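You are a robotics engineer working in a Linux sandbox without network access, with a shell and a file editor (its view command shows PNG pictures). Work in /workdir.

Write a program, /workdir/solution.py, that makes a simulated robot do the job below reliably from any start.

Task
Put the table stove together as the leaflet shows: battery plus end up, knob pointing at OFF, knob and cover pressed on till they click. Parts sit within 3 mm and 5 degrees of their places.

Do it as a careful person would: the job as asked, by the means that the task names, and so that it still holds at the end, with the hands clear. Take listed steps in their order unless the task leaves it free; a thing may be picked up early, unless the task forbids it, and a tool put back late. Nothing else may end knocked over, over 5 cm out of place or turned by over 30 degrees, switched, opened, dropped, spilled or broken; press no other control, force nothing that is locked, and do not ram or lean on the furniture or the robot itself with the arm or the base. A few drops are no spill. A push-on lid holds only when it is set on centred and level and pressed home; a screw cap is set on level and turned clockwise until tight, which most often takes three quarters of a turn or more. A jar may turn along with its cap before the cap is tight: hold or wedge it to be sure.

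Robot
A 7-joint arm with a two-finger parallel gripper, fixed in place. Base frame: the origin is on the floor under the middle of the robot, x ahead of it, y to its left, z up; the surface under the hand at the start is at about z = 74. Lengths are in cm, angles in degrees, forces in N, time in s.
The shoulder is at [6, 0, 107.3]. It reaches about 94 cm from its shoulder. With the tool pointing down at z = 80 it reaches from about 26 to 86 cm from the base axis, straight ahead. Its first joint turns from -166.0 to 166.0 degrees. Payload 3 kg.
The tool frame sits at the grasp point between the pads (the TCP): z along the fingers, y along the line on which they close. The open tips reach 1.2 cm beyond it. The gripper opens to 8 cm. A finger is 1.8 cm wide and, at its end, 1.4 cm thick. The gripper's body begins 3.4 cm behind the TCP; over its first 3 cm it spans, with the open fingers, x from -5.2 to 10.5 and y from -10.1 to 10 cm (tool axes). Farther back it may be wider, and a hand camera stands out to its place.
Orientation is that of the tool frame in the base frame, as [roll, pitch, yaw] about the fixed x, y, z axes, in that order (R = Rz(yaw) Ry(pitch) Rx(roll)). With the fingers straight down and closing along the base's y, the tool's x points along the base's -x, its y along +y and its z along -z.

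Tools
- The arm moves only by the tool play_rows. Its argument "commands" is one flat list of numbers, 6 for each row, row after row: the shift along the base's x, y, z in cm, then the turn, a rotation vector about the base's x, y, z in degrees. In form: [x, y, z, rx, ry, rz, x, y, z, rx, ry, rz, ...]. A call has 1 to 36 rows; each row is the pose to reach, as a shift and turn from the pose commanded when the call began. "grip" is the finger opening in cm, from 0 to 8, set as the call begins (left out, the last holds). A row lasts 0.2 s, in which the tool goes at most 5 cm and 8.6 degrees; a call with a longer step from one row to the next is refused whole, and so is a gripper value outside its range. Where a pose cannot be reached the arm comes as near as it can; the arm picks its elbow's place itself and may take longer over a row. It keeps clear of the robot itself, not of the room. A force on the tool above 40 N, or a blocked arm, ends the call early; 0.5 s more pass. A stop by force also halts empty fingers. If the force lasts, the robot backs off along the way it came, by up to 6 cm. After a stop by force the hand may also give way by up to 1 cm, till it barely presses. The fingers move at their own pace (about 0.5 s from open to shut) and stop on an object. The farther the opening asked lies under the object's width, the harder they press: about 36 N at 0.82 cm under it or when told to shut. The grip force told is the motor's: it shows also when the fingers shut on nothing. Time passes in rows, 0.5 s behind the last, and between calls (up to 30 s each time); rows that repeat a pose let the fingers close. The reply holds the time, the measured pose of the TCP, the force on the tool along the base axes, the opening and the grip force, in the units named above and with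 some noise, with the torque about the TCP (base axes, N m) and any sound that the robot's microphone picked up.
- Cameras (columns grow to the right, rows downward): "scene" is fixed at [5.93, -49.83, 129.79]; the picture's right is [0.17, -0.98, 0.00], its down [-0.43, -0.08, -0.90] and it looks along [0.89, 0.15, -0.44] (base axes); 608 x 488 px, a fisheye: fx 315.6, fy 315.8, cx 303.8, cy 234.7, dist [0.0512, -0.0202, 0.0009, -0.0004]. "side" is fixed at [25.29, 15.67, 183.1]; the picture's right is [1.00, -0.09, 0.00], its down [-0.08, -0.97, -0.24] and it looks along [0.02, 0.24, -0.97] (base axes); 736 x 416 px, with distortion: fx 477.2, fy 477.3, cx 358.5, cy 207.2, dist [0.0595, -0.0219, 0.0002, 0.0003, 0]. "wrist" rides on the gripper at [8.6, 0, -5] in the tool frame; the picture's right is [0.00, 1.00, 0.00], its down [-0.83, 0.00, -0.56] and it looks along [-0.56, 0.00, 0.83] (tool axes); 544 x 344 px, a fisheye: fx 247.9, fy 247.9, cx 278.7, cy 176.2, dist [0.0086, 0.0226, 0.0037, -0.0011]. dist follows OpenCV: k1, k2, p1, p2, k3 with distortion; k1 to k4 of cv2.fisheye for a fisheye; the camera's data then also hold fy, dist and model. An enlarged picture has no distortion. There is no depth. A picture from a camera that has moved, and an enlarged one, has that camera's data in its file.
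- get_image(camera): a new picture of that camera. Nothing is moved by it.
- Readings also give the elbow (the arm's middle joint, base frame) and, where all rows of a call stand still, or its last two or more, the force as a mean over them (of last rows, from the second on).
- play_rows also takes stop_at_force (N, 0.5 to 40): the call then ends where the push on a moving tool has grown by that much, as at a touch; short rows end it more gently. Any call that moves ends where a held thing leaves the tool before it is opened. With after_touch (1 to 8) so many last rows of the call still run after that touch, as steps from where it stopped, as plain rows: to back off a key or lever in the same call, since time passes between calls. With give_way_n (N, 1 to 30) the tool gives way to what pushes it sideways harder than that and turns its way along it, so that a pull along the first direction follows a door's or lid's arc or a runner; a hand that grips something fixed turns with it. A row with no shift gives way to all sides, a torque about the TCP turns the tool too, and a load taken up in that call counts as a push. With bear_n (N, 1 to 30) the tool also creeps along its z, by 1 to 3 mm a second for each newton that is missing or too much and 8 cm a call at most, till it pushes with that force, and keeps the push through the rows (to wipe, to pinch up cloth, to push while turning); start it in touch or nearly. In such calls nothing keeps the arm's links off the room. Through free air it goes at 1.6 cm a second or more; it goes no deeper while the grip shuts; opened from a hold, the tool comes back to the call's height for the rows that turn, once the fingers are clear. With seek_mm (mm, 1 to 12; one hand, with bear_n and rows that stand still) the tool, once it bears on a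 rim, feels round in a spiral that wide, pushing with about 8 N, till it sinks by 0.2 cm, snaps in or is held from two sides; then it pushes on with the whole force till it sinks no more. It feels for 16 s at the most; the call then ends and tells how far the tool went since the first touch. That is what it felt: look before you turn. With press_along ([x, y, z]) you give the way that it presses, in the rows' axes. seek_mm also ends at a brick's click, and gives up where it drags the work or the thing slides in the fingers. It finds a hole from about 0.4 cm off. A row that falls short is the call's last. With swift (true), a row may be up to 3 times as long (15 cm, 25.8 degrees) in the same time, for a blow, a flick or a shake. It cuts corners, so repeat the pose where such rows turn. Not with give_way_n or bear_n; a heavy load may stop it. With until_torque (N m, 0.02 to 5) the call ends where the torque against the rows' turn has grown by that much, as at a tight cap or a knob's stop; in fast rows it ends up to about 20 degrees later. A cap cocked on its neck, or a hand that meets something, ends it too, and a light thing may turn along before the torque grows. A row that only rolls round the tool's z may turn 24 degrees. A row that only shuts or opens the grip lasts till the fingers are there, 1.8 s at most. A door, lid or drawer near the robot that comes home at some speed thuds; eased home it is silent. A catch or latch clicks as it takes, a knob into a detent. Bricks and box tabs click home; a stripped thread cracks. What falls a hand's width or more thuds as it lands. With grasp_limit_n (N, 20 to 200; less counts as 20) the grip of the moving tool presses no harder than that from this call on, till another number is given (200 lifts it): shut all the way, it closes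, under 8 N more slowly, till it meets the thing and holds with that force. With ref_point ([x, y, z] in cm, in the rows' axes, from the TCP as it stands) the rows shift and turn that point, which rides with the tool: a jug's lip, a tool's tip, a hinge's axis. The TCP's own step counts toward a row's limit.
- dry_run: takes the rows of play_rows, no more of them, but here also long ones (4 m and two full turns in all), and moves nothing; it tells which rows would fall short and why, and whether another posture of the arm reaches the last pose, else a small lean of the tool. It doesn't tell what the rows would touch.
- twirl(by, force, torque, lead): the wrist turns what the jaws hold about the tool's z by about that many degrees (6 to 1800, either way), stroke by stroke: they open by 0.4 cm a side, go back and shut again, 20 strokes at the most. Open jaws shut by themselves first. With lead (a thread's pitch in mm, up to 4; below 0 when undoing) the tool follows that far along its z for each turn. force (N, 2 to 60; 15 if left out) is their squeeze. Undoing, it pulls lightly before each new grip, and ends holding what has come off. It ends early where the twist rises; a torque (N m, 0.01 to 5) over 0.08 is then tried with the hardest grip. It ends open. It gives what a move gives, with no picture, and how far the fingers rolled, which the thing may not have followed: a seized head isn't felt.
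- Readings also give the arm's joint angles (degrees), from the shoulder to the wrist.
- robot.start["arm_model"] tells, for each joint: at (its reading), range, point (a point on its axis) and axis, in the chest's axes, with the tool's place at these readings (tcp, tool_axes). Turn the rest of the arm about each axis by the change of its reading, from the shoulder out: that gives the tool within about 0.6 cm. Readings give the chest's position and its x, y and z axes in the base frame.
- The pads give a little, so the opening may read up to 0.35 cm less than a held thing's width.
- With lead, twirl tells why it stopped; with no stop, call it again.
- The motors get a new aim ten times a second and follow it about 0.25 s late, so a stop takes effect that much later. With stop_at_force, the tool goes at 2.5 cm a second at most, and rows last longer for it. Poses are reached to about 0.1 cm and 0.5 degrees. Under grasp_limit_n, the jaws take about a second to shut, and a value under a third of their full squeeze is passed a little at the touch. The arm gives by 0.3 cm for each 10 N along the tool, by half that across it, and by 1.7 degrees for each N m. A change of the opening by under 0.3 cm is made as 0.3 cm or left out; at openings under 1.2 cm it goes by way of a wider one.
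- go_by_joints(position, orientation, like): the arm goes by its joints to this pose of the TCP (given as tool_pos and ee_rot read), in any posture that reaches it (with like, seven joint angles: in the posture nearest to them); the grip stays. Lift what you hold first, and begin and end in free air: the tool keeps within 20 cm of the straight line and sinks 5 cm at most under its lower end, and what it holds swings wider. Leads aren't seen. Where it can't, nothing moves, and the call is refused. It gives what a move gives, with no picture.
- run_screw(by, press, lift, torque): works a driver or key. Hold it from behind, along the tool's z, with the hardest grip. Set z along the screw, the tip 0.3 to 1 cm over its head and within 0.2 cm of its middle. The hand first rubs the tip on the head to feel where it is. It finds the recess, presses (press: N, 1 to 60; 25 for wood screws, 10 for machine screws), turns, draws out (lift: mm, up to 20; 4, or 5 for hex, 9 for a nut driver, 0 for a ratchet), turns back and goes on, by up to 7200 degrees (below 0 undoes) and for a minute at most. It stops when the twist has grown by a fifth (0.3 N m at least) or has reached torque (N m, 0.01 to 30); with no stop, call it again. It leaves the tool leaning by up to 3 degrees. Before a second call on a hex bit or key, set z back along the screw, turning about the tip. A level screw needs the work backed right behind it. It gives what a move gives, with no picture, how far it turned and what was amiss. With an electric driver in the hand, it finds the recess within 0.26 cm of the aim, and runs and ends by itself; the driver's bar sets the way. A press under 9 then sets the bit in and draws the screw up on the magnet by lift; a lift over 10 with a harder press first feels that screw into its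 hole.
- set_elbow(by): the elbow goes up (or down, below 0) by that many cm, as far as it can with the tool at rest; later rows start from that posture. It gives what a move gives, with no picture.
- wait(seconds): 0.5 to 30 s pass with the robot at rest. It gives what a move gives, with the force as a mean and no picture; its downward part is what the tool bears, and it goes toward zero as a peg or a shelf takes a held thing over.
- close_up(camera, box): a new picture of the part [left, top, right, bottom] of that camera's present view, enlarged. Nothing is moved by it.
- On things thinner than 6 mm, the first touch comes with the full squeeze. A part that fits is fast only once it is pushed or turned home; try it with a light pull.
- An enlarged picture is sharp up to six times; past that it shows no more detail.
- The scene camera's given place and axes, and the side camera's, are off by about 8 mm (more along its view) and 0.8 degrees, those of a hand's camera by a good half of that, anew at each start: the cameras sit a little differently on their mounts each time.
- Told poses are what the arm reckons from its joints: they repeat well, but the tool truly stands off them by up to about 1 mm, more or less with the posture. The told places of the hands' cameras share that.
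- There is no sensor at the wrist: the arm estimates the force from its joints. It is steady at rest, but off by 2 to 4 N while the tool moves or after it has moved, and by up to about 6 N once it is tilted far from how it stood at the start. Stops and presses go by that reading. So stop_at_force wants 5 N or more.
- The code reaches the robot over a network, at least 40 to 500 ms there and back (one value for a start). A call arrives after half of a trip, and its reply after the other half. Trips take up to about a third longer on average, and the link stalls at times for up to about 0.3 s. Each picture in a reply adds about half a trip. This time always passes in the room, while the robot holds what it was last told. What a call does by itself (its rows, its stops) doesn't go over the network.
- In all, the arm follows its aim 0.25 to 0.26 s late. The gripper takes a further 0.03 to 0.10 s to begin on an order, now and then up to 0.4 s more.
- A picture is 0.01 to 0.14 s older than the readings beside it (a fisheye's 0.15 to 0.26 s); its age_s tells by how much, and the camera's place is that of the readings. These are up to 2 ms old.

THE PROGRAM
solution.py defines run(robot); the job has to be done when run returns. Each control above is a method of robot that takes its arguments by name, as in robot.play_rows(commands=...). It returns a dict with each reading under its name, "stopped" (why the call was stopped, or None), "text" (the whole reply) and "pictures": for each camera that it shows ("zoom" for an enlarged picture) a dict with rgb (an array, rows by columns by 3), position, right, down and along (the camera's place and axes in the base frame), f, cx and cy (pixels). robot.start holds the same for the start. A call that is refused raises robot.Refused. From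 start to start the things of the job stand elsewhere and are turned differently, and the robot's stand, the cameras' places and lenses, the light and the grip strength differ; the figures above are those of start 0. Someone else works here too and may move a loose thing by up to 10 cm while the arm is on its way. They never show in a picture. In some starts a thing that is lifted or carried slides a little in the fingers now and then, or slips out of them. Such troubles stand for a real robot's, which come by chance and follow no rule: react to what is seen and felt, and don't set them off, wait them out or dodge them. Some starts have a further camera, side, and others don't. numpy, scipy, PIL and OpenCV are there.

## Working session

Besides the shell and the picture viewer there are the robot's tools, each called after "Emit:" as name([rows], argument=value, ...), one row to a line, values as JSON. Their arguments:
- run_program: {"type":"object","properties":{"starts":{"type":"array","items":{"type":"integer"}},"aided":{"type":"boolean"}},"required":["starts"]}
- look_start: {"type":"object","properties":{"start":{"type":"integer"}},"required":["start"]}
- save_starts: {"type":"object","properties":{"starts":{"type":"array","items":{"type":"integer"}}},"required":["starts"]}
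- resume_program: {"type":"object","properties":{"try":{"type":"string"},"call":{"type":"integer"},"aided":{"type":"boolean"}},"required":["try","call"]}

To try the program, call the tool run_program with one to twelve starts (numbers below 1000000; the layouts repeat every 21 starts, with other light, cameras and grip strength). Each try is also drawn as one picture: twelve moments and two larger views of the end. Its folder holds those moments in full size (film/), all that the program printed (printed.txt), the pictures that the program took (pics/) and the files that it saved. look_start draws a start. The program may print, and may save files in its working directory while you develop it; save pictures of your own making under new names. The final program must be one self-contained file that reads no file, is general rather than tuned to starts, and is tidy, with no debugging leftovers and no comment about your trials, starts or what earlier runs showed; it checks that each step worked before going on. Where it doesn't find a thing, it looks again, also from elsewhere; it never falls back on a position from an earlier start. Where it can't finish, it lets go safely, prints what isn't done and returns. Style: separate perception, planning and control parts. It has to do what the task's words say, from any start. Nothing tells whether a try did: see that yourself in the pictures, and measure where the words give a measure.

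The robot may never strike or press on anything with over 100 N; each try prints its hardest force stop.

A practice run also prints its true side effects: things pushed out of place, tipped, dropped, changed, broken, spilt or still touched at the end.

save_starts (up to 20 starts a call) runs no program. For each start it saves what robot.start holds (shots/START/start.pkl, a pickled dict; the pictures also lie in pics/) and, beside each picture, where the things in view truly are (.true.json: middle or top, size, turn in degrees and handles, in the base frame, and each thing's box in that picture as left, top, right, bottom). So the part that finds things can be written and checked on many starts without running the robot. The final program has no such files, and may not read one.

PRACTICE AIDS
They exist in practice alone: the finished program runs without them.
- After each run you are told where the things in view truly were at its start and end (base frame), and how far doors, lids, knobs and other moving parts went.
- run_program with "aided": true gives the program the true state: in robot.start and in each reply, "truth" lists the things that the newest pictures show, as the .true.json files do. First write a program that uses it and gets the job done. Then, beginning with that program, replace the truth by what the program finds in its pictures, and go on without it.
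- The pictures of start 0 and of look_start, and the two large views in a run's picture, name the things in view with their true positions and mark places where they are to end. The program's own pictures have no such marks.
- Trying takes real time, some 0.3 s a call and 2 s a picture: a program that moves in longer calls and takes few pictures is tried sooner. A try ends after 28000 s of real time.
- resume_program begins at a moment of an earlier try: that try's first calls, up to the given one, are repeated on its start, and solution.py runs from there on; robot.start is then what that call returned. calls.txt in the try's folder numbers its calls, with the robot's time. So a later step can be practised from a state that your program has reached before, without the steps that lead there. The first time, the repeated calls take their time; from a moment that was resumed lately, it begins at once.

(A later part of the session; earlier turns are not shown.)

```bash
cd /workdir/dev && cat src/90*.py src/70*.py
```

```text
# ======================================================================================
# The job
# ======================================================================================

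ATTEMPTS = 14
TOUCH, PUSH = 7, 26
SURELY_SEATED, SEATED = (0.2, 3.2), (0.27, 4.2)


class Job:
    def __init__(self, robot):
        self.world = World()
        self.arm = Arm(robot, self.world)
        self.planner = Planner(Kinematics(robot.start), self.world)
        self.scout = Scout(self.arm, Camera(robot, self.arm), self.planner, self.world)
        self.fitted = {}
        self.pressed = set()

    def grip(self):
        """How the held part is held."""
        return Grip(inverse(self.world.held.pose) @ self.arm.tool, self.arm.opening + 0.1, 0)

    def reach_for(self, part, grip, opening):
        """Brings the open fingers round a part, looking at it from above and again from there."""
        arm, scout = self.arm, self.scout

        def goal(height):
            tool = part.pose @ grip.approach
            return shifted(tool, way_out(tool) * height)

        self.planner.shunned.append(goal(0))
        scout.travel(goal(HOVER))
        arm.set_fingers(opening)
        scout.check_surroundings(part)
        scout.look_at(part)
        spare = 0.3 * grip.shallow
        arm.close_in(goal(HOVER), goal(spare))
        scout.look_at(part)
        if not is_near(arm.tool, goal(spare), 0.2, 3):
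            arm.close_in(goal(spare))
        if grip.shallow and arm.lower(0.7, 5, 0.06):
            arm.ease(0.05)

    def pick(self, part, step):
        arm = self.arm
        try:
            grip, part.pose, opening = self.planner.grasp(part, step)
            self.reach_for(part, grip, opening)
            arm.set_fingers(0)
            if arm.opening < 0.06 or abs(arm.opening + 0.1 - grip.width) > 0.45:
                arm.set_fingers(opening)
                raise Setback(f"the fingers missed the {part.shape.name}")
        except Setback:
            if not self.world.doubtful:
                self.world.doubt(part)
            raise
        self.planner.shunned.pop()
        part.pose = part.pose @ grip.approach @ inverse(grip.tool)
        part.pose = shifted(part.pose, arm.tool[:3, 1] * (inverse(part.pose @ grip.tool) @ arm.tool)[1, 3])
        self.world.held = part
        self.pressed.discard(part)
        arm.go([raised(arm.aim, 1.8)], 0.5)

    def release(self, opening):
        self.world.held = None
        self.arm.ease()
        self.arm.set_fingers(opening)
        self.arm.withdraw(HOVER)

    def set_down(self, goal, opening):
        """Lowers the held part onto the table and lets go of it."""
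        arm, part = self.arm, self.world.held
        self.scout.travel(raised(goal, HOVER))
        self.scout.check_surroundings(part)
        arm.lower((arm.aim - goal)[2, 3] + 0.1, 5, 0.2)
        self.release(opening)

    def unload(self):
        """Sets the held part down on a free place, however it hangs in the fingers."""
        self.set_down(self.planner.unloading(self.world.held, self.arm.aim), spread_for(self.arm.opening, 1.0))

    def sink(self, gap, landing):
        """Lowers the held part into its seat, which gap() tells the way to; tells whether it got well in."""
        arm, step = self.arm, landing.step
        end, enough = landing.short or -0.7, landing.short + (0.45 if step.clicks else 0.22)
        touched = arm.lower(gap() - end, TOUCH, max(0.13, step.depth / 20))
        if touched and gap() > enough:
            touched = arm.lower(gap() - end, TOUCH + 3)
        if touched and gap() > max(step.depth - 0.25, enough):
            arm.feel_in()
        for force, entered in ((13, -1), (16, -1), (21, 0.4), (PUSH, 0.4)):
            if touched and enough < gap() < step.depth - entered:
                touched = arm.lower(gap() - end, force)
        return gap() < max(step.depth - 0.4, 0.25) and (touched or landing.short > 0)

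    def insert(self, part, landing):
        """Brings the held part over a seat, lines it up by sight and lowers it home."""
        arm, scout, step = self.arm, self.scout, landing.step
        base = self.world.get(step.base)
        seat = inverse(base.pose) @ landing.pose

        def goal(height):
            return raised(base.pose @ seat @ self.grip().tool, height)

        def gap():
            return (part.pose - base.pose @ seat)[2, 3]

        scout.travel(goal(step.depth + 1.8))
        for _ in range(2):
            scout.look_at_seat(step)
            if not scout.look_in_hand() or not is_near(arm.tool, goal(gap()), 1.5, 8):
                raise Setback(f"the {part.shape.name} has shifted in the fingers")
            arm.close_in(goal(gap()), goal(step.depth + 0.45))
        arm.sounds = ""
        if not self.sink(gap, landing):
            self.planner.shunned.append(goal(landing.short))
            raise Setback(f"the {part.shape.name} did not find its seat")
        if step.clicks:
            arm.lower(1.3, PUSH, 0.06)
            if "snap" in arm.sounds or "click" in arm.sounds:
                self.pressed.add(part)
        self.release(landing.opening)
        part.pose = base.pose @ seat

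    def put(self, part, step):
        """Takes the held part to its seat, or elsewhere if it has to be gripped anew."""
        landing = self.scout.look_in_hand() and self.planner.landing(part, self.grip(), step)
        if not landing:
            self.unload()
        elif landing.step:
            self.insert(part, landing)
        else:
            self.set_down(landing.pose @ self.grip().tool, landing.opening)
        if not landing or landing.step is not step:
            self.world.doubt(part)

    def press(self, part, step):
        """Presses a part home with the shut fingers; tells whether it went all the way down."""
        arm, stove = self.arm, self.world.get(STOVE)
        height = max((part.pose - self.planner.seat(step))[2, 3], 0) + 0.6
        goal = inverse(stove.pose) @ self.planner.pressing(part, self.planner.seat(step))
        self.scout.travel(raised(stove.pose @ goal, HOVER))
        self.scout.look_at_seat(step)
        arm.set_fingers(0)
        arm.close_in(raised(stove.pose @ goal, HOVER), raised(stove.pose @ goal, height))
        touched = arm.lower(height + 0.5, TOUCH) and arm.lower(height + 0.7, PUSH, 0.06)
        home = touched and abs((arm.tool - stove.pose @ goal)[2, 3]) < 0.3
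        arm.withdraw(HOVER)
        arm.set_fingers(8)
        return home

    def within(self, limits, part, step):
        return np.less(offset_from(part, self.planner.seat(step)), limits).all()

    def sits(self, part, step):
        """Checks that a part is on its seat, and presses it home if it is of that kind."""
        if self.within(SEATED, part, step) and part not in self.scout.measured:
            if step.topples or not (self.scout.look_on_seat(part) and self.within(SURELY_SEATED, part, step)):
                self.scout.find_again(part)
        miss = (part.pose - self.planner.seat(step))[:3, 3]
        centred = norm(miss[:2]) < 0.4 and self.within((step.depth, 8), part, step)
        proud = miss[2] > 0.14 and part not in self.pressed
        if step.pressed and centred and (proud or not self.is_home(part, step)):
            if self.press(part, step):
                self.pressed.add(part)
            self.scout.find_again(part)
        return self.is_home(part, step)

    def is_home(self, part, step):
        return self.within(SEATED, part, step) and (part in self.pressed or not step.clicks)

    def complete(self, step, part):
        """Works on one step till its part is seen to sit on its seat; tells whether that went smoothly."""
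        self.planner.forget_setbacks()
        smooth = True
        for _ in range(ATTEMPTS):
            try:
                self.scout.clear_doubts()
                if not self.world.held:
                    if self.sits(part, step):
                        self.fitted[step] = part
                        return smooth
                    self.pick(part, step)
                self.scout.measured.discard(part)
                self.put(part, step)
            except Setback as setback:
                print(f"Trying again: {setback}.")
                smooth = False
                with suppress(Setback):
                    self.arm.withdraw(np.clip(TABLE + 20 - self.arm.aim[2, 3], 0, 4))
        raise Impasse(f"the {part.shape.name} could not be fitted")

    def review(self):
        """Looks again at the fitted parts that a knock can topple, and sets them right if need be."""
        standing = {step: part for step, part in self.fitted.items() if step.topples}
        seen = self.scout.look_over(list(standing.values())) if standing else []
        for step, part in standing.items():
            if not (part in seen and self.within(SURELY_SEATED, part, step)):
                self.world.doubt(self.fitted.pop(step))
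                self.complete(step, part)

    def assemble(self):
        self.scout.survey()
        for step in STEPS:
            spare = self.world.without(*self.fitted.values())
            smooth = self.complete(step, next(thing for thing in spare if thing.shape is step.shape))
            if not smooth or step is STEPS[-1]:
                self.review()

    def leave(self):
        """Lets go of what is held and takes the hand up and away."""
        try:
            if self.world.held:
                self.unload()
        except Setback:
            self.arm.lower(self.arm.aim[2, 3] - TABLE - 2, 5, 0.3)
            self.release(8)
        self.arm.rise_to(TABLE + 24)


def run(robot):
    job = Job(robot)
    try:
        job.assemble()
        print("The stove is put together.")
    except (Setback, Impasse, robot.Refused) as reason:
        missing = ", ".join(step.shape.name for step in STEPS if step not in job.fitted)
        print(f"Not finished: {reason}. Not fitted: {missing}.")
    job.leave()
# ======================================================================================
# Control: moving the arm and working the fingers
# ======================================================================================

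GIVE = 0.03  # cm that the arm yields for each newton


def subdivided(poses, shift, turn):
    """The poses after the first, with more between them so that no step is longer than given."""
    steps = []
    for start, end in zip(poses, poses[1:]):
        count = int(max(norm(end[:3, 3] - start[:3, 3]) / shift, norm(turn_between(start, end)) / turn)) + 1
        steps += [blend(start, end, (i + 1) / count) for i in range(count)]
    return steps


class Arm:
    """Moves the tool through absolute poses, keeps the newest readings and minds the held part."""

    def __init__(self, robot, world):
        self.robot, self.world = robot, world
        self.sounds = ""
        self.note(robot.start)
        self.aim = self.tool

    def note(self, reply):
        tool = frame(reply["tool_pos"])
        tool[:3, :3] = Rotation.from_euler("xyz", reply["ee_rot"], degrees=True).as_matrix()
        if self.world.held:
            self.world.held.pose = tool @ inverse(self.tool) @ self.world.held.pose
        self.tool, self.opening, self.force = tool, reply["gripper_width"], np.array(reply["force"])
        self.swivel = abs(reply["joint angles"][2])
        self.sounds += str(reply.get("heard") or "")

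    def check_hold(self):
        if self.world.held and self.opening < 0.06:
            raise Setback(f"the {self.world.lose().shape.name} slipped out of the fingers")

    def play(self, poses, **options):
        """One call of rows. Returns why it was stopped, or None."""
        rows = [[*(pose[:3, 3] - self.aim[:3, 3]), *turn_between(self.aim, pose)] for pose in poses]
        reply = self.robot.play_rows(commands=np.round(rows, 4).ravel().tolist(), **options)
        self.note(reply)
        stopped = reply["stopped"]
        if stopped and "row's line" in stopped:
            self.aim = self.stop_on([self.aim, *poses])
        else:
            self.aim = self.tool if stopped or "bear_n" in options else poses[-1]
        self.check_hold()
        return stopped

    def stop_on(self, path):
        """The commanded pose after a stop: on the path, as far along as the tool got."""
        poses = np.array(subdivided(path, 0.04, 0.2))
        gaps = norm((poses - self.tool) * (10, 10, 10, 1), axis=(1, 2))
        return poses[gaps.argmin()] if gaps.min() < 0.8 else self.tool

    def follow(self, poses, pace=4.0, rest=0, **options):
        rows = subdivided([self.aim, *poses], pace, 7.5)
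        rows += rows[-1:] * rest
        for first in range(0, len(rows), 22):
            stopped = self.play(rows[first:first + 22], **options)
            if stopped:
                return stopped
        return None

    def go(self, poses, pace=4.0, **options):
        """Follows poses through free air."""
        stopped = self.follow(poses, pace, rest=3, **options)
        if stopped or not is_near(self.tool, poses[-1], 0.5, 2.5):
            self.aim = self.tool
            raise Setback(f"the arm did not get through ({stopped or 'it fell short'})")

    def close_in(self, *poses):
        """Goes gently through poses close by, and takes out what the tool then misses of the last."""
        self.go(poses, 0.5, stop_at_force=8)
        miss = (poses[-1] - self.tool)[:3, 3]
        if norm(miss) > 0.1:
            self.aim = shifted(self.aim, -0.6 * miss)
            self.go(poses[-1:])

    def lower(self, depth, force, pace=0.12):
        """Goes straight down by depth at the most; tells whether it met that much force."""
        return bool(self.follow([raised(self.aim, -depth)], pace, stop_at_force=force))

    def feel_in(self):
        """Lets a part that stands on the rim of its hole feel its way in."""
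        self.play([self.aim] * 4, bear_n=10, seek_mm=3, press_along=[0, 0, -1])

    def ease(self, gap=0.0):
        """Takes the load off what the tool stands on."""
        self.follow([raised(self.aim, gap + GIVE * max(self.force[2] - 2, 0))], 0.3, rest=1)

    def withdraw(self, distance):
        self.follow([shifted(self.aim, way_out(self.aim) * distance)], 1.0, rest=3)

    def rise_to(self, height):
        self.follow([raised(self.aim, max(height - self.aim[2, 3], 0))], rest=3)

    def raise_elbow(self):
        self.note(self.robot.set_elbow(by=30))
        self.check_hold()

    def change_posture(self, pose, joints):
        """Goes by the joints to a pose in free air, in the posture nearest to the given one."""
        angles = Rotation.from_matrix(pose[:3, :3]).as_euler("xyz", degrees=True)
        with suppress(self.robot.Refused):
            self.note(self.robot.go_by_joints(
                position=pose[:3, 3].tolist(), orientation=angles.tolist(), like=joints.tolist()))
        self.aim = self.tool
        self.check_hold()

    def wait(self, seconds=0.5):
        self.note(self.robot.wait(seconds=seconds))
        self.check_hold()

    def set_fingers(self, opening):
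        self.play([self.aim] * 4, grip=opening)
```

```bash
cd /workdir/dev && cat src/00*.py src/10*.py src/50*.py
```

```text
"""Puts the table stove together as its leaflet shows.

Lengths are in cm, angles in degrees and forces in N. The parts of the program are: geometry
and the shapes of the things, perception (the hand camera alone), planning, control, and the job.
"""

from contextlib import suppress
from dataclasses import dataclass, field, replace
from functools import cached_property, lru_cache
from itertools import product

import cv2
import numpy as np
from numpy.linalg import inv as inverse, norm
from scipy.optimize import least_squares
from scipy.spatial import ConvexHull, KDTree
from scipy.spatial.transform import Rotation


# ======================================================================================
# Geometry: frames (4 x 4 matrices) and solids
# ======================================================================================

X, Y, Z = np.eye(3)


def frame(place=(0, 0, 0), turn=(0, 0, 0)):
    """A frame from its origin and a rotation vector in degrees."""
    pose = np.eye(4)
    pose[:3, :3] = cv2.Rodrigues(np.radians(np.asarray(turn, float)))[0]
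    pose[:3, 3] = place
    return pose


def apply(pose, points):
    return np.asarray(points, float) @ pose[:3, :3].T + pose[:3, 3]


def shifted(pose, shift):
    return frame(shift) @ pose


def turn_between(start, end):
    """The rotation vector in degrees, about the base axes, from one frame to another."""
    return Rotation.from_matrix(end[:3, :3] @ start[:3, :3].T).as_rotvec(degrees=True)


def blend(start, end, share):
    pose = frame(turn=turn_between(start, end) * share) @ start
    pose[:3, 3] = start[:3, 3] + (end[:3, 3] - start[:3, 3]) * share
    return pose


def is_near(pose, other, distance, angle):
    return norm(pose[:3, 3] - other[:3, 3]) < distance and norm(turn_between(pose, other)) < angle


def raised(pose, height):
    return shifted(pose, Z * height)


def unit(vectors):
    return vectors / (norm(vectors, axis=-1, keepdims=True) + 1e-12)


def wrap(angle):
    return (angle + 180.0) % 360.0 - 180.0


def bearing(vector):
    return np.degrees(np.arctan2(vector[1], vector[0]))


def heading_vector(angle):
    return np.array([np.cos(np.radians(angle)), np.sin(np.radians(angle)), 0.0])


def lean_of(pose):
    """The angle between a frame's z axis and the vertical."""
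    return np.degrees(np.arccos(np.clip(pose[..., 2, 2], -1, 1)))


def spaced(start, end, step):
    """Points spread evenly over a segment, leaving out its ends."""
    count = max(1, int(round(norm(end - start) / step)))
    return start + (np.arange(count)[:, None] + 0.5) / count * (end - start)


def lattice(*axes):
    return np.stack(np.meshgrid(*axes, indexing="ij"), -1).reshape(-1, len(axes))


def span(reach, step):
    """Values from -reach to reach that include zero."""
    count = int(np.ceil(reach / step - 1e-9))
    return np.arange(-count, count + 1) * step


def thinned(rows, count):
    return rows[np.linspace(0, len(rows) - 1, count).astype(int)]


def circle(radius, height, step):
    angles = np.linspace(0, 2 * np.pi, 2 * max(3, int(np.pi * radius / step)), endpoint=False)
    radial = np.stack([np.cos(angles), np.sin(angles), 0 * angles], 1)
    return radial * radius + Z * height, radial


class Lathe:
    """A solid of revolution, given by its counter-clockwise (radius, height) outline."""

    def __init__(self, outline, at=(0, 0, 0)):
        self.corners = np.array(outline, float)
        self.at = np.array(at, float)
        self.sides = np.roll(self.corners, -1, 0) - self.corners
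        self.normals = unit(self.sides[:, ::-1] * (1, -1))

    def edges(self, eye, step):
        """Points and tangents on the creases and on the silhouette, as seen from eye."""
        eye = eye - self.at
        points, tangents = [], []
        for i, (radius, height) in enumerate(self.corners):
            before, after = self.normals[i - 1], self.normals[i]
            if radius == 0:
                continue
            ring, radial = circle(radius, height, step)
            if before @ after > 0.88:
                sight = np.stack([((eye - ring) * radial).sum(1), eye[2] - ring[:, 2]], 1)
                rim = (sight @ before) * (sight @ after) < 0
                ring, radial = ring[rim], radial[rim]
            points.append(ring)
            tangents.append(radial[:, [1, 0, 2]] * (-1, 1, 0))
            needed = after @ (radius, height - eye[2])
            offered = after[0] * norm(eye[:2])
            if abs(needed) < abs(offered):
                for sign in (-1, 1):
                    out = heading_vector(bearing(eye) + sign * np.degrees(np.arccos(needed / offered)))
                    start = out * radius + Z * height
                    along = out * self.sides[i, 0] + Z * self.sides[i, 1]
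                    points.append(spaced(start, start + along, step))
                    tangents.append(np.tile(unit(along), (len(points[-1]), 1)))
        return np.vstack(points) + self.at, np.vstack(tangents)

    def hides(self, points, eye):
        """Which of the points this solid hides from eye."""
        start, ray = points - self.at, unit(eye - points)
        (x, y, z), (dx, dy, dz) = start.T[:, :, None], ray.T[:, :, None]
        across, up = self.normals.T
        rest = (self.normals * self.corners).sum(1) - up * z
        a = across ** 2 * (dx * dx + dy * dy) - (up * dz) ** 2 + 1e-12
        b = across ** 2 * (x * dx + y * dy) + rest * up * dz
        square = b * b - a * (across ** 2 * (x * x + y * y) - rest ** 2)
        hidden = np.zeros(len(points), bool)
        for sign in (-1, 1):
            way = (sign * np.sqrt(np.maximum(square, 0)) - b) / a
            dr = np.hypot(x + way * dx, y + way * dy) - self.corners[:, 0]
            dh = z + way * dz - self.corners[:, 1]
            share = (dr * self.sides[:, 0] + dh * self.sides[:, 1]) / (self.sides ** 2).sum(1)
            on_face = (abs(dr * across + dh * up) < 1e-4) & (share >= 0) & (share <= 1)
            hidden |= (on_face & (way > 0.02)).any(1)
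        return hidden

    def skin(self, step):
        rings = [self.corners] + [spaced(c, c + s, step) for c, s in zip(self.corners, self.sides)
                                  if norm(s) > step]
        return np.vstack([circle(r, h, step)[0] for r, h in np.vstack(rings) if r > 0]) + self.at


class Wires:
    """Straight lines, each given by its two ends."""

    def __init__(self, ends):
        self.ends = np.array(ends, float)

    def edges(self, eye, step):
        points = [spaced(a, b, step) for a, b in self.ends]
        return np.vstack(points), np.repeat(unit(self.ends[:, 1] - self.ends[:, 0]), [len(p) for p in points], 0)

    def hides(self, points, eye):
        return np.zeros(len(points), bool)

    def skin(self, step):
        return np.vstack([spaced(a, b, step) for a, b in self.ends])


class Prism(Wires):
    """An (x, z) outline, star-shaped about its first corner, extruded over a range of y."""

    def __init__(self, outline, depth, pose=np.eye(4)):
        count = len(outline)
        self.corners = apply(pose, [(x, y, z) for y in depth for x, z in outline])
        lines, faces = [], []
        for i in range(count):
            j = (i + 1) % count
            lines += [(i, j), (i + count, j + count), (i, i + count)]
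            faces += [(i, j, j + count), (i, j + count, i + count)]
            if 0 < i < count - 1:
                faces += [(0, i, j), (count, i + count, j + count)]
        super().__init__(self.corners[np.array(lines)])
        self.faces = self.corners[np.array(faces)]

    def hides(self, points, eye):
        faces = self.faces - eye
        shares = (points - eye) @ np.linalg.inv(faces[abs(np.linalg.det(faces)) > 1e-9])
        behind = (shares.sum(2) - 1) * norm(points - eye, axis=1) > 0.02
        return (behind & (shares.min(2) >= 0)).any(0)

    def skin(self, step):
        points = [self.corners, super().skin(step)]
        for a, b, c in self.faces:
            for start in spaced(a, b, step):
                points.append(spaced(start, start + (c - b) * norm(start - a) / norm(b - a), step))
        return np.vstack(points)


class Cutout(Prism):
    """A prism of which only the silhouette shows, grown by a rounding; its outline runs counter-clockwise."""

    def __init__(self, outline, depth, rounding=0.0):
        super().__init__(outline, depth)
        self.rounding = rounding

    def edges(self, eye, step):
        """As seen from eye, the tangents have the solid on their left."""
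        front, back = np.arange(len(self.corners)).reshape(2, -1)
        borders = set()
        for face in [front, back[::-1], *zip(front, back, np.roll(back, -1), np.roll(front, -1))]:
            corners = self.corners[list(face)]
            if np.cross(corners, np.roll(corners, -1, 0)).sum(0) @ (eye - corners[0]) > 0:
                borders.update(zip(face, np.roll(face, -1)))
        rim = sorted(line for line in borders if line[::-1] not in borders)
        points, tangents = Wires(self.corners[np.array(rim)]).edges(eye, step)
        return points + self.rounding * unit(np.cross(tangents, eye - points)), tangents


def rectangle(x, z):
    return [(x[0], z[0]), (x[1], z[0]), (x[1], z[1]), (x[0], z[1])]


def block(x, y, z, pose=np.eye(4)):
    return Prism(rectangle(x, z), y, pose)


class Shape:
    """Some solids in a common frame; those listed as plain hide things but show no edges."""

    def __init__(self, name, colour, solids, plain=()):
        self.name, self.colour = name, colour
        self.solids, self.plain = list(solids), list(plain)

    def hides(self, points, eye):
        hidden = np.zeros(len(points), bool)
        for solid in self.solids + self.plain:
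            hidden[~hidden] = solid.hides(points[~hidden], eye)
        return hidden

    def edges(self, eye, step):
        """Points and tangents of the edges that can be seen from eye."""
        points, tangents = (np.vstack(part) for part in zip(*(solid.edges(eye, step) for solid in self.solids)))
        seen = ~self.hides(points, eye)
        return points[seen], tangents[seen]

    @lru_cache(maxsize=None)
    def sketch(self, eye):
        """A few edge points, their tangents and a few points of the face, for a quick search."""
        eye, face = np.array(eye), self.skin(self.reach / 5)
        points, tangents = self.edges(eye, self.reach / 20)
        return thinned(points, 90), thinned(tangents, 90), thinned(face[~self.hides(face, eye)], 23)

    @lru_cache(maxsize=None)
    def skin(self, step):
        return np.vstack([solid.skin(step) for solid in self.solids + self.plain])

    @cached_property
    def hull(self):
        return self.skin(0.3)[ConvexHull(self.skin(0.3)).vertices]

    @cached_property
    def middle(self):
        return (self.skin(2.0).min(0) + self.skin(2.0).max(0)) / 2

    @cached_property
    def reach(self):
        """The radius of a ball about the middle that holds the shape."""
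        return norm(self.skin(2.0) - self.middle, axis=1).max()


@dataclass(eq=False)
class Thing:
    """A shape at a pose."""

    shape: Shape
    pose: np.ndarray

    @property
    def middle(self):
        return apply(self.pose, self.shape.middle)

    def skin(self, step):
        return apply(self.pose, self.shape.skin(step))

    def hides(self, points, eye):
        hidden = norm(np.cross(unit(points - eye), self.middle - eye), axis=1) < 1.1 * self.shape.reach
        if hidden.any():
            back = inverse(self.pose)
            hidden[hidden] = self.shape.hides(apply(back, points[hidden]), apply(back, eye))
        return hidden


# ======================================================================================
# Planning, part 1: what the arm can reach
# ======================================================================================


def tool_pose(place, heading, pitch=0.0):
    """Fingers down with the camera looking towards heading; a pitch below 0 raises the camera."""
    return frame(place, Z * (heading + 180)) @ frame(turn=Y * pitch) @ frame(turn=X * 180)


def heading_of(tools):
    return np.degrees(np.arctan2(-tools[..., 0, 1], tools[..., 1, 1]))


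class Kinematics:
    """The arm's joints, with the elbow kept up."""

    def __init__(self, start):
        model, chest = start["arm_model"], np.array(start["chest position"])
        self.zero = np.array(model["at"])
        self.limits = np.array(model["range"]).T
        self.points = np.array(model["point"]) + chest
        self.axes = unit(np.array(model["axis"]))
        self.tool = frame(np.array(model["tcp"]) + chest)
        self.tool[:3, :3] = Rotation.from_matrix(np.array(model["tool_axes"]).T).as_matrix()
        self.shoulder = self.points[0]

    def azimuth(self, places):
        return bearing((np.asarray(places) - self.shoulder).T)

    def radius(self, places):
        return norm((np.asarray(places) - self.shoulder)[..., :2], axis=-1)

    def place(self, azimuth, radius, height):
        return self.shoulder * (1, 1, 0) + heading_vector(azimuth) * radius + Z * height

    def roll(self, tools):
        """About what the last joint reads at these tool poses."""
        middle = self.limits[:, 6].mean()
        return middle + wrap(self.azimuth(tools[..., :3, 3]) - heading_of(tools) - middle)

    def forward(self, joints):
        """Tool poses, joint axes and joint places for rows of joint angles."""
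        chain = np.tile(np.eye(4), (len(joints), 1, 1))
        axes, points = [], []
        for axis, point, turns in zip(self.axes, self.points, (joints - self.zero).T):
            axes.append(chain[:, :3, :3] @ axis)
            points.append(chain[:, :3, :3] @ point + chain[:, :3, 3])
            link = np.tile(np.eye(4), (len(joints), 1, 1))
            link[:, :3, :3] = Rotation.from_rotvec(turns[:, None] * axis, degrees=True).as_matrix()
            link[:, :3, 3] = point - link[:, :3, :3] @ point
            chain = chain @ link
        return chain @ self.tool, np.stack(axes, 1), np.stack(points, 1)

    def solve(self, tools):
        """Joint angles for a stack of tool poses, and their room to the limits (below 0: no way)."""
        tools = np.asarray(tools)
        far = (self.radius(tools[:, :3, 3]) - 50) / 30
        joints = np.array([0, 15, 0, 125, 0, 40, 0]) + far[:, None] * (0, 35, 0, -55, 0, 15, 0)
        joints[:, 0], joints[:, 6] = self.azimuth(tools[:, :3, 3]), self.roll(tools)
        ease = np.array([1, 1, 0.15, 1, 1, 1, 1])
        for damping in np.geomspace(0.1, 1e-4, 16):
            reached, axes, points = self.forward(joints)
            twist = Rotation.from_matrix(tools[:, :3, :3] @ reached[:, :3, :3].transpose(0, 2, 1))
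            miss = np.hstack([(tools[:, :3, 3] - reached[:, :3, 3]) / 30, twist.as_rotvec()])
            effect = np.dstack([np.cross(axes, reached[:, None, :3, 3] - points) / 30, axes]) * ease[:, None]
            gram = effect.transpose(0, 2, 1) @ effect + damping * np.eye(6)
            step = (effect @ np.linalg.solve(gram, miss[..., None]))[..., 0] * ease
            joints = np.clip(joints + np.degrees(step).clip(-30, 30), *self.limits)
        room = np.minimum(joints - self.limits[0] - (0, 0, 0, 14, 0, 0, 0), self.limits[1] - joints).min(1)
        return joints, np.where(norm(miss, axis=1) < 0.004, room, -1.0)
```

```bash
cd /workdir/dev && cat src/20*.py src/30*.py src/45*.py
```

```text
# ======================================================================================
# The shapes of the things and of the hand
# ======================================================================================

TABLE = 74.0
PLATE = 5.0
BOARD = 1.0
SPARK_SOCKET, PROBE_SOCKET = (-1.763, 3.315, 0), (1.763, 3.315, 0)
WELL, STEM = (14.72, 5.81, 0), (14.72, -5.81, 0)
SLOTS = [frame(turn=Z * angle) @ frame(X * 9.62, Z * 180) for angle in (45, 135, 225, 315)]
HOLDERS = [frame((-4.815, y, BOARD)) for y in (-7.5, -2.5, 2.5, 7.5)]


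def socket(outer, mouth, bore, floor, top, at=(0, 0, 0)):
    return Lathe([(bore, floor), (outer, floor), (outer, top), (mouth, top), (bore, top - mouth + bore)], at)


def slot(height, pose):
    return block((-1.66, 1.66), (-0.7, 0.7), (0, height), pose)


def turned(*outline):
    return [Lathe(outline)]


def leaflet_shape():
    sheet = frame((0, -9.7, 0.4), X * 59)
    columns, rows = np.linspace(-20.1, 20.1, 5), np.linspace(0.8, 27.1, 4)
    lines = [((x, rows[0], 0), (x, rows[-1], 0)) for x in (-21, *columns, 21)]
    lines += [((-20.1, y, 0), (20.1, y, 0)) for y in (0, *rows)]
    easel = Prism([(-9.65, 0), (9.65, 0), (6.1, 26.5), (-9.65, 0.4)], (-21, 21), frame(turn=Z * 90))
    return Shape("leaflet", "white", [Wires(apply(sheet, lines))], [easel])


# The stove's frame lies on its plate under the burner, x towards the knob, y the way of OFF.
BURNER_BASE = Shape("burner base", "black", [
    Lathe([(0, 0), (4.6, 0), (4.6, 0.15), (4.4, 0.4), (0, 0.4)]),
    socket(1.7, 1.33, 1.14, 0.4, 2.0),
])
STOVE = Shape("stove", "grey", [
    block((-11.5, 18.5), (-11, 11), (-4.2, 0)),
    *BURNER_BASE.solids,
    socket(0.68, 0.475, 0.345, 0.4, 1.8, SPARK_SOCKET),
    socket(0.68, 0.475, 0.345, 0.4, 1.8, PROBE_SOCKET),
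    Lathe([(1.72, 0), (2.1, 0), (2.1, 1.28), (2.026, 1.405), (1.856, 1.405), (1.72, 1.21)], WELL),
    Lathe([(0, 0), (0.9, 0), (0.9, 0.19), (0.3, 0.19), (0.3, 1.14), (0.2, 1.295), (0, 1.295)], STEM),
    *(slot(1.58, pose) for pose in SLOTS),
], [block((7.1, 8.5), (11, 13.6), (-3, -1))])
STAND = Shape("parts stand", "wood", [
    block((-7.5, 7.5), (-10, 10), (0, BOARD)),
    socket(0.876, 0.5, 0.36, BOARD, 2.26, (5.23, -6, 0)),
    socket(0.876, 0.5, 0.36, BOARD, 2.26, (5.23, 0, 0)),
    socket(1.1, 0.74, 0.6, BOARD, 1.85, (5.23, 6, 0)),
    *(slot(1.4, pose) for pose in HOLDERS),
])
LEAFLET = leaflet_shape()

IGNITER = Shape("igniter", "white", turned(
    (0, 0), (0.2, 0), (0.3, 0.105), (0.3, 1.41), (0.6, 1.41), (0.6, 3.35), (0.575, 3.44), (0.4, 3.7),
    (0.12, 3.7), (0.12, 4.5), (0, 4.5)))
PROBE = Shape("flame probe", "copper", turned(
    (0, 0), (0.2, 0), (0.3, 0.105), (0.3, 1.41), (0.6, 1.41), (0.6, 3.35), (0.575, 3.44), (0.4, 3.7),
    (0.3, 3.7), (0.3, 4.38), (0.1, 4.8), (0, 4.8)))
HEAD = Shape("burner head", "grey", turned(
    (0, 0), (0.94, 0), (1.075, 0.125), (1.075, 1.6), (1.8, 1.6), (2.7, 2.095), (2.7, 3.4), (1.4, 3.4),
    (1.4, 4.45), (1.25, 4.6), (0.72, 4.6), (0.596, 4.477), (0.596, 3.4), (0, 3.4)))
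PAN = Shape("drip pan", "blue", turned(
    (4.73, 0), (7.0, 0), (7.445, 0.6), (7.445, 2), (7.14, 2), (7.14, 0.6), (7.04, 0.3), (4.69, 0.3)))
RING = Shape("flame ring", "brass", turned((1.46, 0.15), (1.6, 0), (2.9, 0), (2.9, 1.0), (2.6, 1.3), (1.46, 1.3)))
CAP = Shape("centre cap", "brass", turned(
    (0, 0), (0.45, 0), (0.525, 0.08), (0.525, 1.19), (1.2, 1.19), (1.2, 2.07), (0.6, 2.3), (0, 2.35)))
FIN = Shape("support fin", "black", [Cutout(
    [(1.2, 5.6), (5.4, 6.5), (5.4, 7.2), (1.2, 7.4), (-0.6, 7.4), (-1.2, 6.8), (-1.2, 0), (1.2, 0)], (-0.25, 0.25))])
BATTERY = Shape("battery", "red", turned(
    (0, 0), (1.55, 0), (1.65, 0.1), (1.65, 5.9), (1.55, 6.0), (0.45, 6.0), (0.45, 6.15), (0, 6.15)))
COVER = Shape("battery cover", "black", turned(
    (2.15, 0.15), (2.29, 0), (2.5, 0), (2.5, 2.7), (2.3, 2.9), (0, 2.9), (0, 2.55), (2.15, 2.55)))
KNOB = Shape("knob", "black", [
    Lathe([(0, 0), (2, 0), (2, 1.2), (0, 1.2)]),
    Cutout(rectangle((-1.8, 1.8), (1.0, 2.6)), (-0.34, 0.34), rounding=0.2),
    block((0.4, 1.71), (-0.16, 0.16), (2.8, 2.84)),
], [block((-1.9, 1.9), (-0.44, 0.44), (1.2, 2.7))])

# By how much each part may be tipped about its x axis when it rests on something flat.
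LEANS = {
    IGNITER: (0, 90), PROBE: (0, 90), HEAD: (0, 50.5, 90, 140, 180), PAN: (0,), RING: (0, 90, 180),
    CAP: (0, 59, 90, 159, 180), FIN: (90, -90), BATTERY: (0, 90, 180), COVER: (0, 90, 180),
    KNOB: (0, 131, -131, 180),
}

# Where the weight of each part acts.
WEIGHTS = {
    IGNITER: Z * 2.3, PROBE: Z * 2.4, HEAD: Z * 2.55, PAN: Z * 0.6, RING: Z * 0.63,
    CAP: Z * 1.5, FIN: X * 0.7 + Z * 4.3, BATTERY: Z * 3.0, COVER: Z * 1.75, KNOB: Z * 1.35,
}


def is_round(shape):
    return all(isinstance(solid, Lathe) for solid in shape.solids)


def resting(shape, lean):
    """The pose of a tipped shape that lies on the plane z = 0 with its middle over the origin."""
    pose = frame(turn=X * lean) @ frame(-shape.middle)
    return raised(pose, -apply(pose, shape.skin(0.2))[:, 2].min())


@lru_cache(maxsize=64)
def hand_boxes(opening):
    """Boxes round the hand as (x, y, z) ranges in the tool's frame, the two fingertips first."""
    half = opening / 2
    fingers = [((-0.9, 0.9), (half, half + 1.45), (-0.7, 1.2)), ((-1.1, 1.1), (half + 0.3, half + 2.65), (-3.4, -0.7))]
    return np.array([(x, sorted(np.multiply(y, side)), z) for x, y, z in fingers for side in (1, -1)] + [
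        ((-2.1, 2.1), (-10.2, 10.2), (-5.0, -3.4)),
        ((-3.2, 3.2), (-11.5, 11.5), (-15, -5.0)),
        ((-5.3, 0), (-1.7, 1.7), (-9, -4.9)),
        ((7.2, 10.8), (-2.2, 2.2), (-9, -4.6)),
        ((0, 8), (-2.2, 2.2), (-11, -7)),
        ((-5, 5), (-5, 5), (-22, -10.5)),
    ])


@lru_cache(maxsize=64)
def hand_corners(opening):
    return np.array([lattice(*box) for box in hand_boxes(opening)])


@lru_cache(maxsize=64)
def hand_skin(opening):
    return np.vstack([block(*box).skin(1.5) for box in hand_boxes(opening)])


@lru_cache(maxsize=64)
def hand_shape(opening):
    """What the hand hides; the outline of a held part still shows between the pads."""
    return Shape("hand", "grey", [block(*box) for box in hand_boxes(opening + 0.15)[:5]])


def pad_shape(opening):
    """The sharp edges of the finger pads."""
    near, far, upper, lower = 0.88, -0.88, -0.56, 0.985
    lines = np.array([
        ((near, 0, upper), (near, 0.95, upper)), ((near, 0.05, lower), (near, 0.97, lower)),
        ((near, 0.97, upper), (near, 1.0, lower)), ((far, 0.1, upper), (far, 0.85, upper)),
        ((near, 0.87, upper), (far, 0.87, upper))]) + Y * opening / 2
    return Shape("pads", "black", [Wires(lines), Wires(lines * (1, -1, 1))])


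# ======================================================================================
# Perception, part 1: pictures and the fitting of shapes to their edges
# ======================================================================================


def sample(image, pixels):
    """Bilinear look-up at an array of pixel positions."""
    flat = pixels.reshape(-1, 2).astype(np.float32)
    padded = np.pad(flat, ((0, -len(flat) % 1024), (0, 0))).reshape(-1, 1024, 2)
    if not len(flat):
        return np.zeros(pixels.shape[:-1] + image.shape[2:], image.dtype)
    values = cv2.remap(image, padded, None, cv2.INTER_LINEAR)
    return values.reshape(-1, *image.shape[2:])[:len(flat)].reshape(pixels.shape[:-1] + image.shape[2:])


class View:
    """A distortion-free picture with the state of the hand that took it."""

    def __init__(self, picture, tool, opening, mount):
        self.bytes = np.asarray(picture["rgb"], np.uint8)[..., :3]
        self.focal = float(picture["f"])
        self.centre = np.float32([picture["cx"], picture["cy"]]) - 0.5
        self.size = np.array(self.bytes.shape[1::-1])
        self.tool, self.opening = tool, opening
        self.tints, self.outlines, self.fresh = None, {}, (None, None)
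        self.set_mount(mount)

    def set_mount(self, mount):
        self.pose = self.tool @ mount
        self.eye = self.pose[:3, 3]
        self.from_base = inverse(self.pose)

    def flatten(self, points):
        """Pixels of points given in the camera's frame."""
        return points[..., :2] / np.maximum(points[..., 2:], 1e-3) * self.focal + self.centre

    def pixels(self, points):
        return self.flatten(apply(self.from_base, points))

    def within(self, pixels, margin=4):
        return ((pixels >= margin) & (pixels <= self.size - 1 - margin)).all(-1)

    def on_level(self, pixels, height):
        """Where the rays through pixels meet a level plane."""
        flat = (np.asarray(pixels, float) - self.centre) / self.focal
        rays = flat @ self.pose[:3, :2].T + self.pose[:3, 2]
        return self.eye + rays * (height - self.eye[2]) / np.minimum(rays[..., 2:], -1e-3)

    @cached_property
    def rgb(self):
        return cv2.GaussianBlur(self.bytes.astype(np.float32), (0, 0), 0.8)

    @cached_property
    def slopes(self):
        """The colour gradients in linear light, and for each pixel the gradient that counts as faint."""
        light = cv2.GaussianBlur((self.bytes / np.float32(255) + 0.05) ** 2.4, (0, 0), 0.8)
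        across = cv2.Sobel(light, cv2.CV_32F, 1, 0, scale=255 / 8)
        down = cv2.Sobel(light, cv2.CV_32F, 0, 1, scale=255 / 8)
        gain = 2.4 * light.mean(2) ** (1.4 / 2.4)
        grain = np.median((norm(across, axis=2) / gain)[::4, ::4])
        return across, down, np.float32(gain * (0.25 + 1.2 * grain + 0.006 * self.rgb.mean(2)))

    @cached_property
    def directions(self):
        """For each pixel the doubled angle of its edge, as a vector that fades with the edge."""
        across, down, faint = self.slopes
        xx, yy, xy = (across * across).sum(2), (down * down).sum(2), (across * down).sum(2)
        return np.dstack([xx - yy, 2 * xy]) / (xx + yy + (2 * faint) ** 2)[..., None]

    @cached_property
    def hand(self):
        return Thing(hand_shape(round(self.opening, 2)), self.tool)

    def sees(self, points, screens):
        """Which points lie in the picture and are hidden by none of the things in screens."""
        seen = self.within(self.pixels(points))
        for screen in screens:
            seen[seen] = ~screen.hides(points[seen], self.eye)
        return seen

    def scale(self, point):
        """Pixels for each cm at a point."""
        return self.focal / max(apply(self.from_base, point)[2], 1.0)

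    def normals(self, points, tangents):
        """The unit normals, in the picture, of edges through these points."""
        return unit(self.pixels(points + 0.01 * tangents) - self.pixels(points))[:, ::-1] * (1, -1)


def doubled(normals):
    """Vectors with twice the angle, as in View.directions."""
    across, down = normals[..., 0], normals[..., 1]
    return np.stack([across * across - down * down, 2 * across * down], -1)


class Sighting:
    """The edges of a thing that one view should show, and their matches in the picture."""

    def __init__(self, view, thing, screens):
        step = min(5 / view.scale(thing.middle), thing.shape.reach / 12)
        points, tangents = thing.shape.edges(apply(inverse(thing.pose), view.eye), step)
        seen = view.sees(apply(thing.pose, points), screens)
        self.view, self.points, self.tangents = view, points[seen], tangents[seen]
        self.share = seen.sum() / max(len(seen), 1)
        self.dark_inside = isinstance(thing.shape.solids[0], Cutout)

    def outline(self, pose):
        """Pixels and unit normals of the edge points."""
        points = apply(pose, self.points)
        return self.view.pixels(points), self.view.normals(points, self.tangents @ pose[:3, :3].T)

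    def match(self, pose, reach):
        """Looks for up to three edges of the picture within reach pixels of each edge point."""
        pixels, self.normals = self.outline(pose)
        steps = np.arange(-reach - 1, reach + 2)
        nx, ny = self.normals.T[:, :, None, None]
        line = pixels[:, None] + self.normals[:, None] * steps[:, None]
        beside = self.normals[:, None, ::-1] * (1.5, -1.5)
        band = np.stack([line - beside, line, line + beside])
        across, down, faint = (sample(image, band).mean(0) for image in self.view.slopes)
        rise = across * nx + down * ny
        size = norm(np.minimum(rise, 0) if self.dark_inside else rise, axis=2)
        square = size > 2 * norm(across * ny - down * nx, axis=2)
        strength = (size / np.maximum(faint, 1e-3) * square * self.view.within(line))[:, 1:-1]
        before, here, after = size[:, :-2], size[:, 1:-1], size[:, 2:]
        strength = strength * (here >= before) * (here > after) * (strength > 1)
        offsets = steps[1:-1] + 0.5 * (after - before) / np.maximum(2 * here - before - after, 1e-6)
        best = np.argsort(-strength, axis=1)[:, :3]
        strength = np.take_along_axis(strength, best, 1)
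        self.trust = strength / (strength + 2) * np.minimum(1, 5 * strength / (strength[:, :1] + 1e-6)) ** 2
        offsets = np.take_along_axis(offsets, best, 1) * (strength > 0)
        self.targets = (pixels * self.normals).sum(1, keepdims=True) + offsets

    def places(self, pose):
        """Where the edge points lie along their normals."""
        return (self.view.flatten(apply(self.view.from_base @ pose, self.points)) * self.normals).sum(1)

    def pulls(self, pose, slack):
        """For each edge point the way to its likely match, in pixels, and a weight."""
        gaps = self.targets - self.places(pose)[:, None]
        odds = self.trust * np.exp(-0.5 * (gaps / slack) ** 2)
        total = odds.sum(1)
        return (odds * gaps).sum(1) / (total + 1e-9), total / (total + 0.25)

    def agrees(self, pose, slack=1.2):
        """Which edge points have an edge of the picture right beside them."""
        return ((abs(self.targets - self.places(pose)[:, None]) < slack) & (self.trust > 0.1)).any(1)


def adjust(sightings, poses_of, spread, reaches=(8, 3)):
    """Finds the small numbers, each known to about its spread, that lay the shapes on their edges.

    poses_of(numbers) gives the pose of each sighting's shape. Returns the numbers.
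    """
    spread = np.asarray(spread, float)
    numbers = np.zeros(len(spread))
    for reach in reaches:
        poses = poses_of(numbers)
        for sighting, pose in zip(sightings, poses):
            sighting.match(pose, reach)
        trials = [poses] + [poses_of(numbers + change) for change in np.diag(spread) * 1e-3]
        places = np.array([np.concatenate([s.places(p) for s, p in zip(sightings, t)]) for t in trials])
        effect = (places[1:] - places[0]) * 1e3
        for slack in np.geomspace(reach / 2, reach / 5, 6):
            pulls = [s.pulls(p, slack) for s, p in zip(sightings, poses_of(numbers))]
            gaps, weights = (np.concatenate(part) for part in zip(*pulls))
            weighted = effect * weights / (4 * slack) ** 2
            step = np.linalg.solve(weighted @ effect.T + np.eye(len(spread)), weighted @ gaps - numbers / spread)
            numbers = numbers + step * spread
    return numbers


# ======================================================================================
# Perception, part 3: the hand camera
# ======================================================================================


def told_mount(picture, tool):
    camera = frame(picture["position"])
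    axes = np.array([picture[name] for name in ("right", "down", "along")]).T
    camera[:3, :3] = Rotation.from_matrix(axes).as_matrix()
    return inverse(tool) @ camera


def overlaid(views):
    """The mean of views of the same box: the hand stays sharp in it while the room fades."""
    first = views[0]
    picture = dict(zip(("cx", "cy"), first.centre + 0.5), f=first.focal, rgb=np.mean([v.bytes for v in views], 0))
    return View(picture, first.tool, first.opening, inverse(first.tool) @ first.pose)


def mount_from_pads(view):
    """The camera's place on the hand, changed so that each finger pad shows where it is."""
    mount, points, pixels = inverse(view.tool) @ view.pose, [], []
    poses = np.array([shifted(view.tool, view.pose[:3, :2] @ shift) for shift in lattice(*[span(1.8, 0.05)] * 2)])
    for pad in pad_shape(view.opening).solids:
        sighting = Sighting(view, Thing(Shape("pad", "black", [pad]), view.tool), [])
        points.append(sighting.points.mean(0))
        pixels.append(view.pixels(apply(best_pose([sighting], poses, 0.1), points[-1])))

    def misses(numbers):
        shown = view.flatten(apply(inverse(mount @ frame(numbers[:3], numbers[3:])), points))
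        return np.concatenate([(shown - pixels).ravel(), numbers])

    numbers = least_squares(misses, np.zeros(6)).x
    return mount @ frame(numbers[:3], numbers[3:])


def calibrate(pad_view, views, stove, reaches):
    """Fits the camera's place on the hand to the finger pads and to the stove seen from many sides."""
    mount, pose = inverse(pad_view.tool) @ pad_view.pose, stove.pose
    sightings = sightings_of(views, stove, [])
    _, stops = np.unique([sighting.view.tool[:3, 3] for sighting in sightings], axis=0, return_inverse=True)
    pads = Sighting(pad_view, Thing(pad_shape(pad_view.opening), pad_view.tool), [])

    def solution(numbers):
        return frame(numbers[:3], numbers[3:6]) @ mount, pose @ frame(numbers[6:9], Z * numbers[9])

    def poses_of(numbers):
        new_mount, new_pose = solution(numbers)
        play = [frame(error[:3], error[3:]) for error in numbers[10:].reshape(-1, 6)]
        poses = [sighting.view.pose @ inverse(sighting.view.tool @ play[stop] @ new_mount) @ new_pose
                 for sighting, stop in zip(sightings, stops)]
        return poses + [pad_view.pose @ inverse(new_mount)]

    spread = [0.03] * 3 + [0.8] * 3 + [0.5, 0.5, 0.1, 1] + [0.04] * 6 * (stops.max() + 1)
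    mount, stove.pose = solution(adjust(sightings + [pads], poses_of, spread, reaches))
    for view in [pad_view, *views]:
        view.set_mount(mount)
    return mount


class Camera:
    """Takes enlarged pictures with the hand camera."""

    def __init__(self, robot, arm):
        picture = robot.start["pictures"]["wrist"]
        self.robot, self.arm = robot, arm
        self.focal, self.centre = picture["f"], np.array([picture["cx"], picture["cy"]])
        self.size = np.array(np.shape(picture["rgb"])[1::-1])
        self.mount = told_mount(picture, arm.tool)
        self.whole = self.box(0, -4, 37)

    def box(self, across, down, half):
        """The part of the fisheye's picture round a direction; all three are angles."""
        half = min(np.radians(half) * self.focal, self.size.min() / 2)
        middle = np.clip(self.centre + np.radians([across, down]) * self.focal, half, self.size - half)
        return np.round([*(middle - half), *(middle + half)]).tolist()

    def box_round(self, points, margin):
        inner = apply(inverse(self.arm.tool @ self.mount), np.atleast_2d(points))
        angles = unit(inner[:, :2]) * np.degrees(np.arccos(unit(inner)[:, 2:]))
        room = np.degrees(np.arctan(margin / norm(inner, axis=1).mean()))
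        low, high = np.clip([angles.min(0) - room, angles.max(0) + room], -40, 40)
        return self.box(*(low + high) / 2, np.clip((high - low).max() / 2, 6, 37))

    def take(self, *boxes):
        """Views of the boxes; they are taken again if the arm has crept meanwhile."""
        for _ in range(4):
            tool = self.arm.tool
            pictures = [self.robot.close_up(camera="wrist", box=box)["pictures"]["zoom"] for box in boxes]
            self.arm.wait()
            if is_near(tool, self.arm.tool, 0.03, 0.08):
                break
        return [View(picture, self.arm.tool, self.arm.opening, self.mount) for picture in pictures]
```

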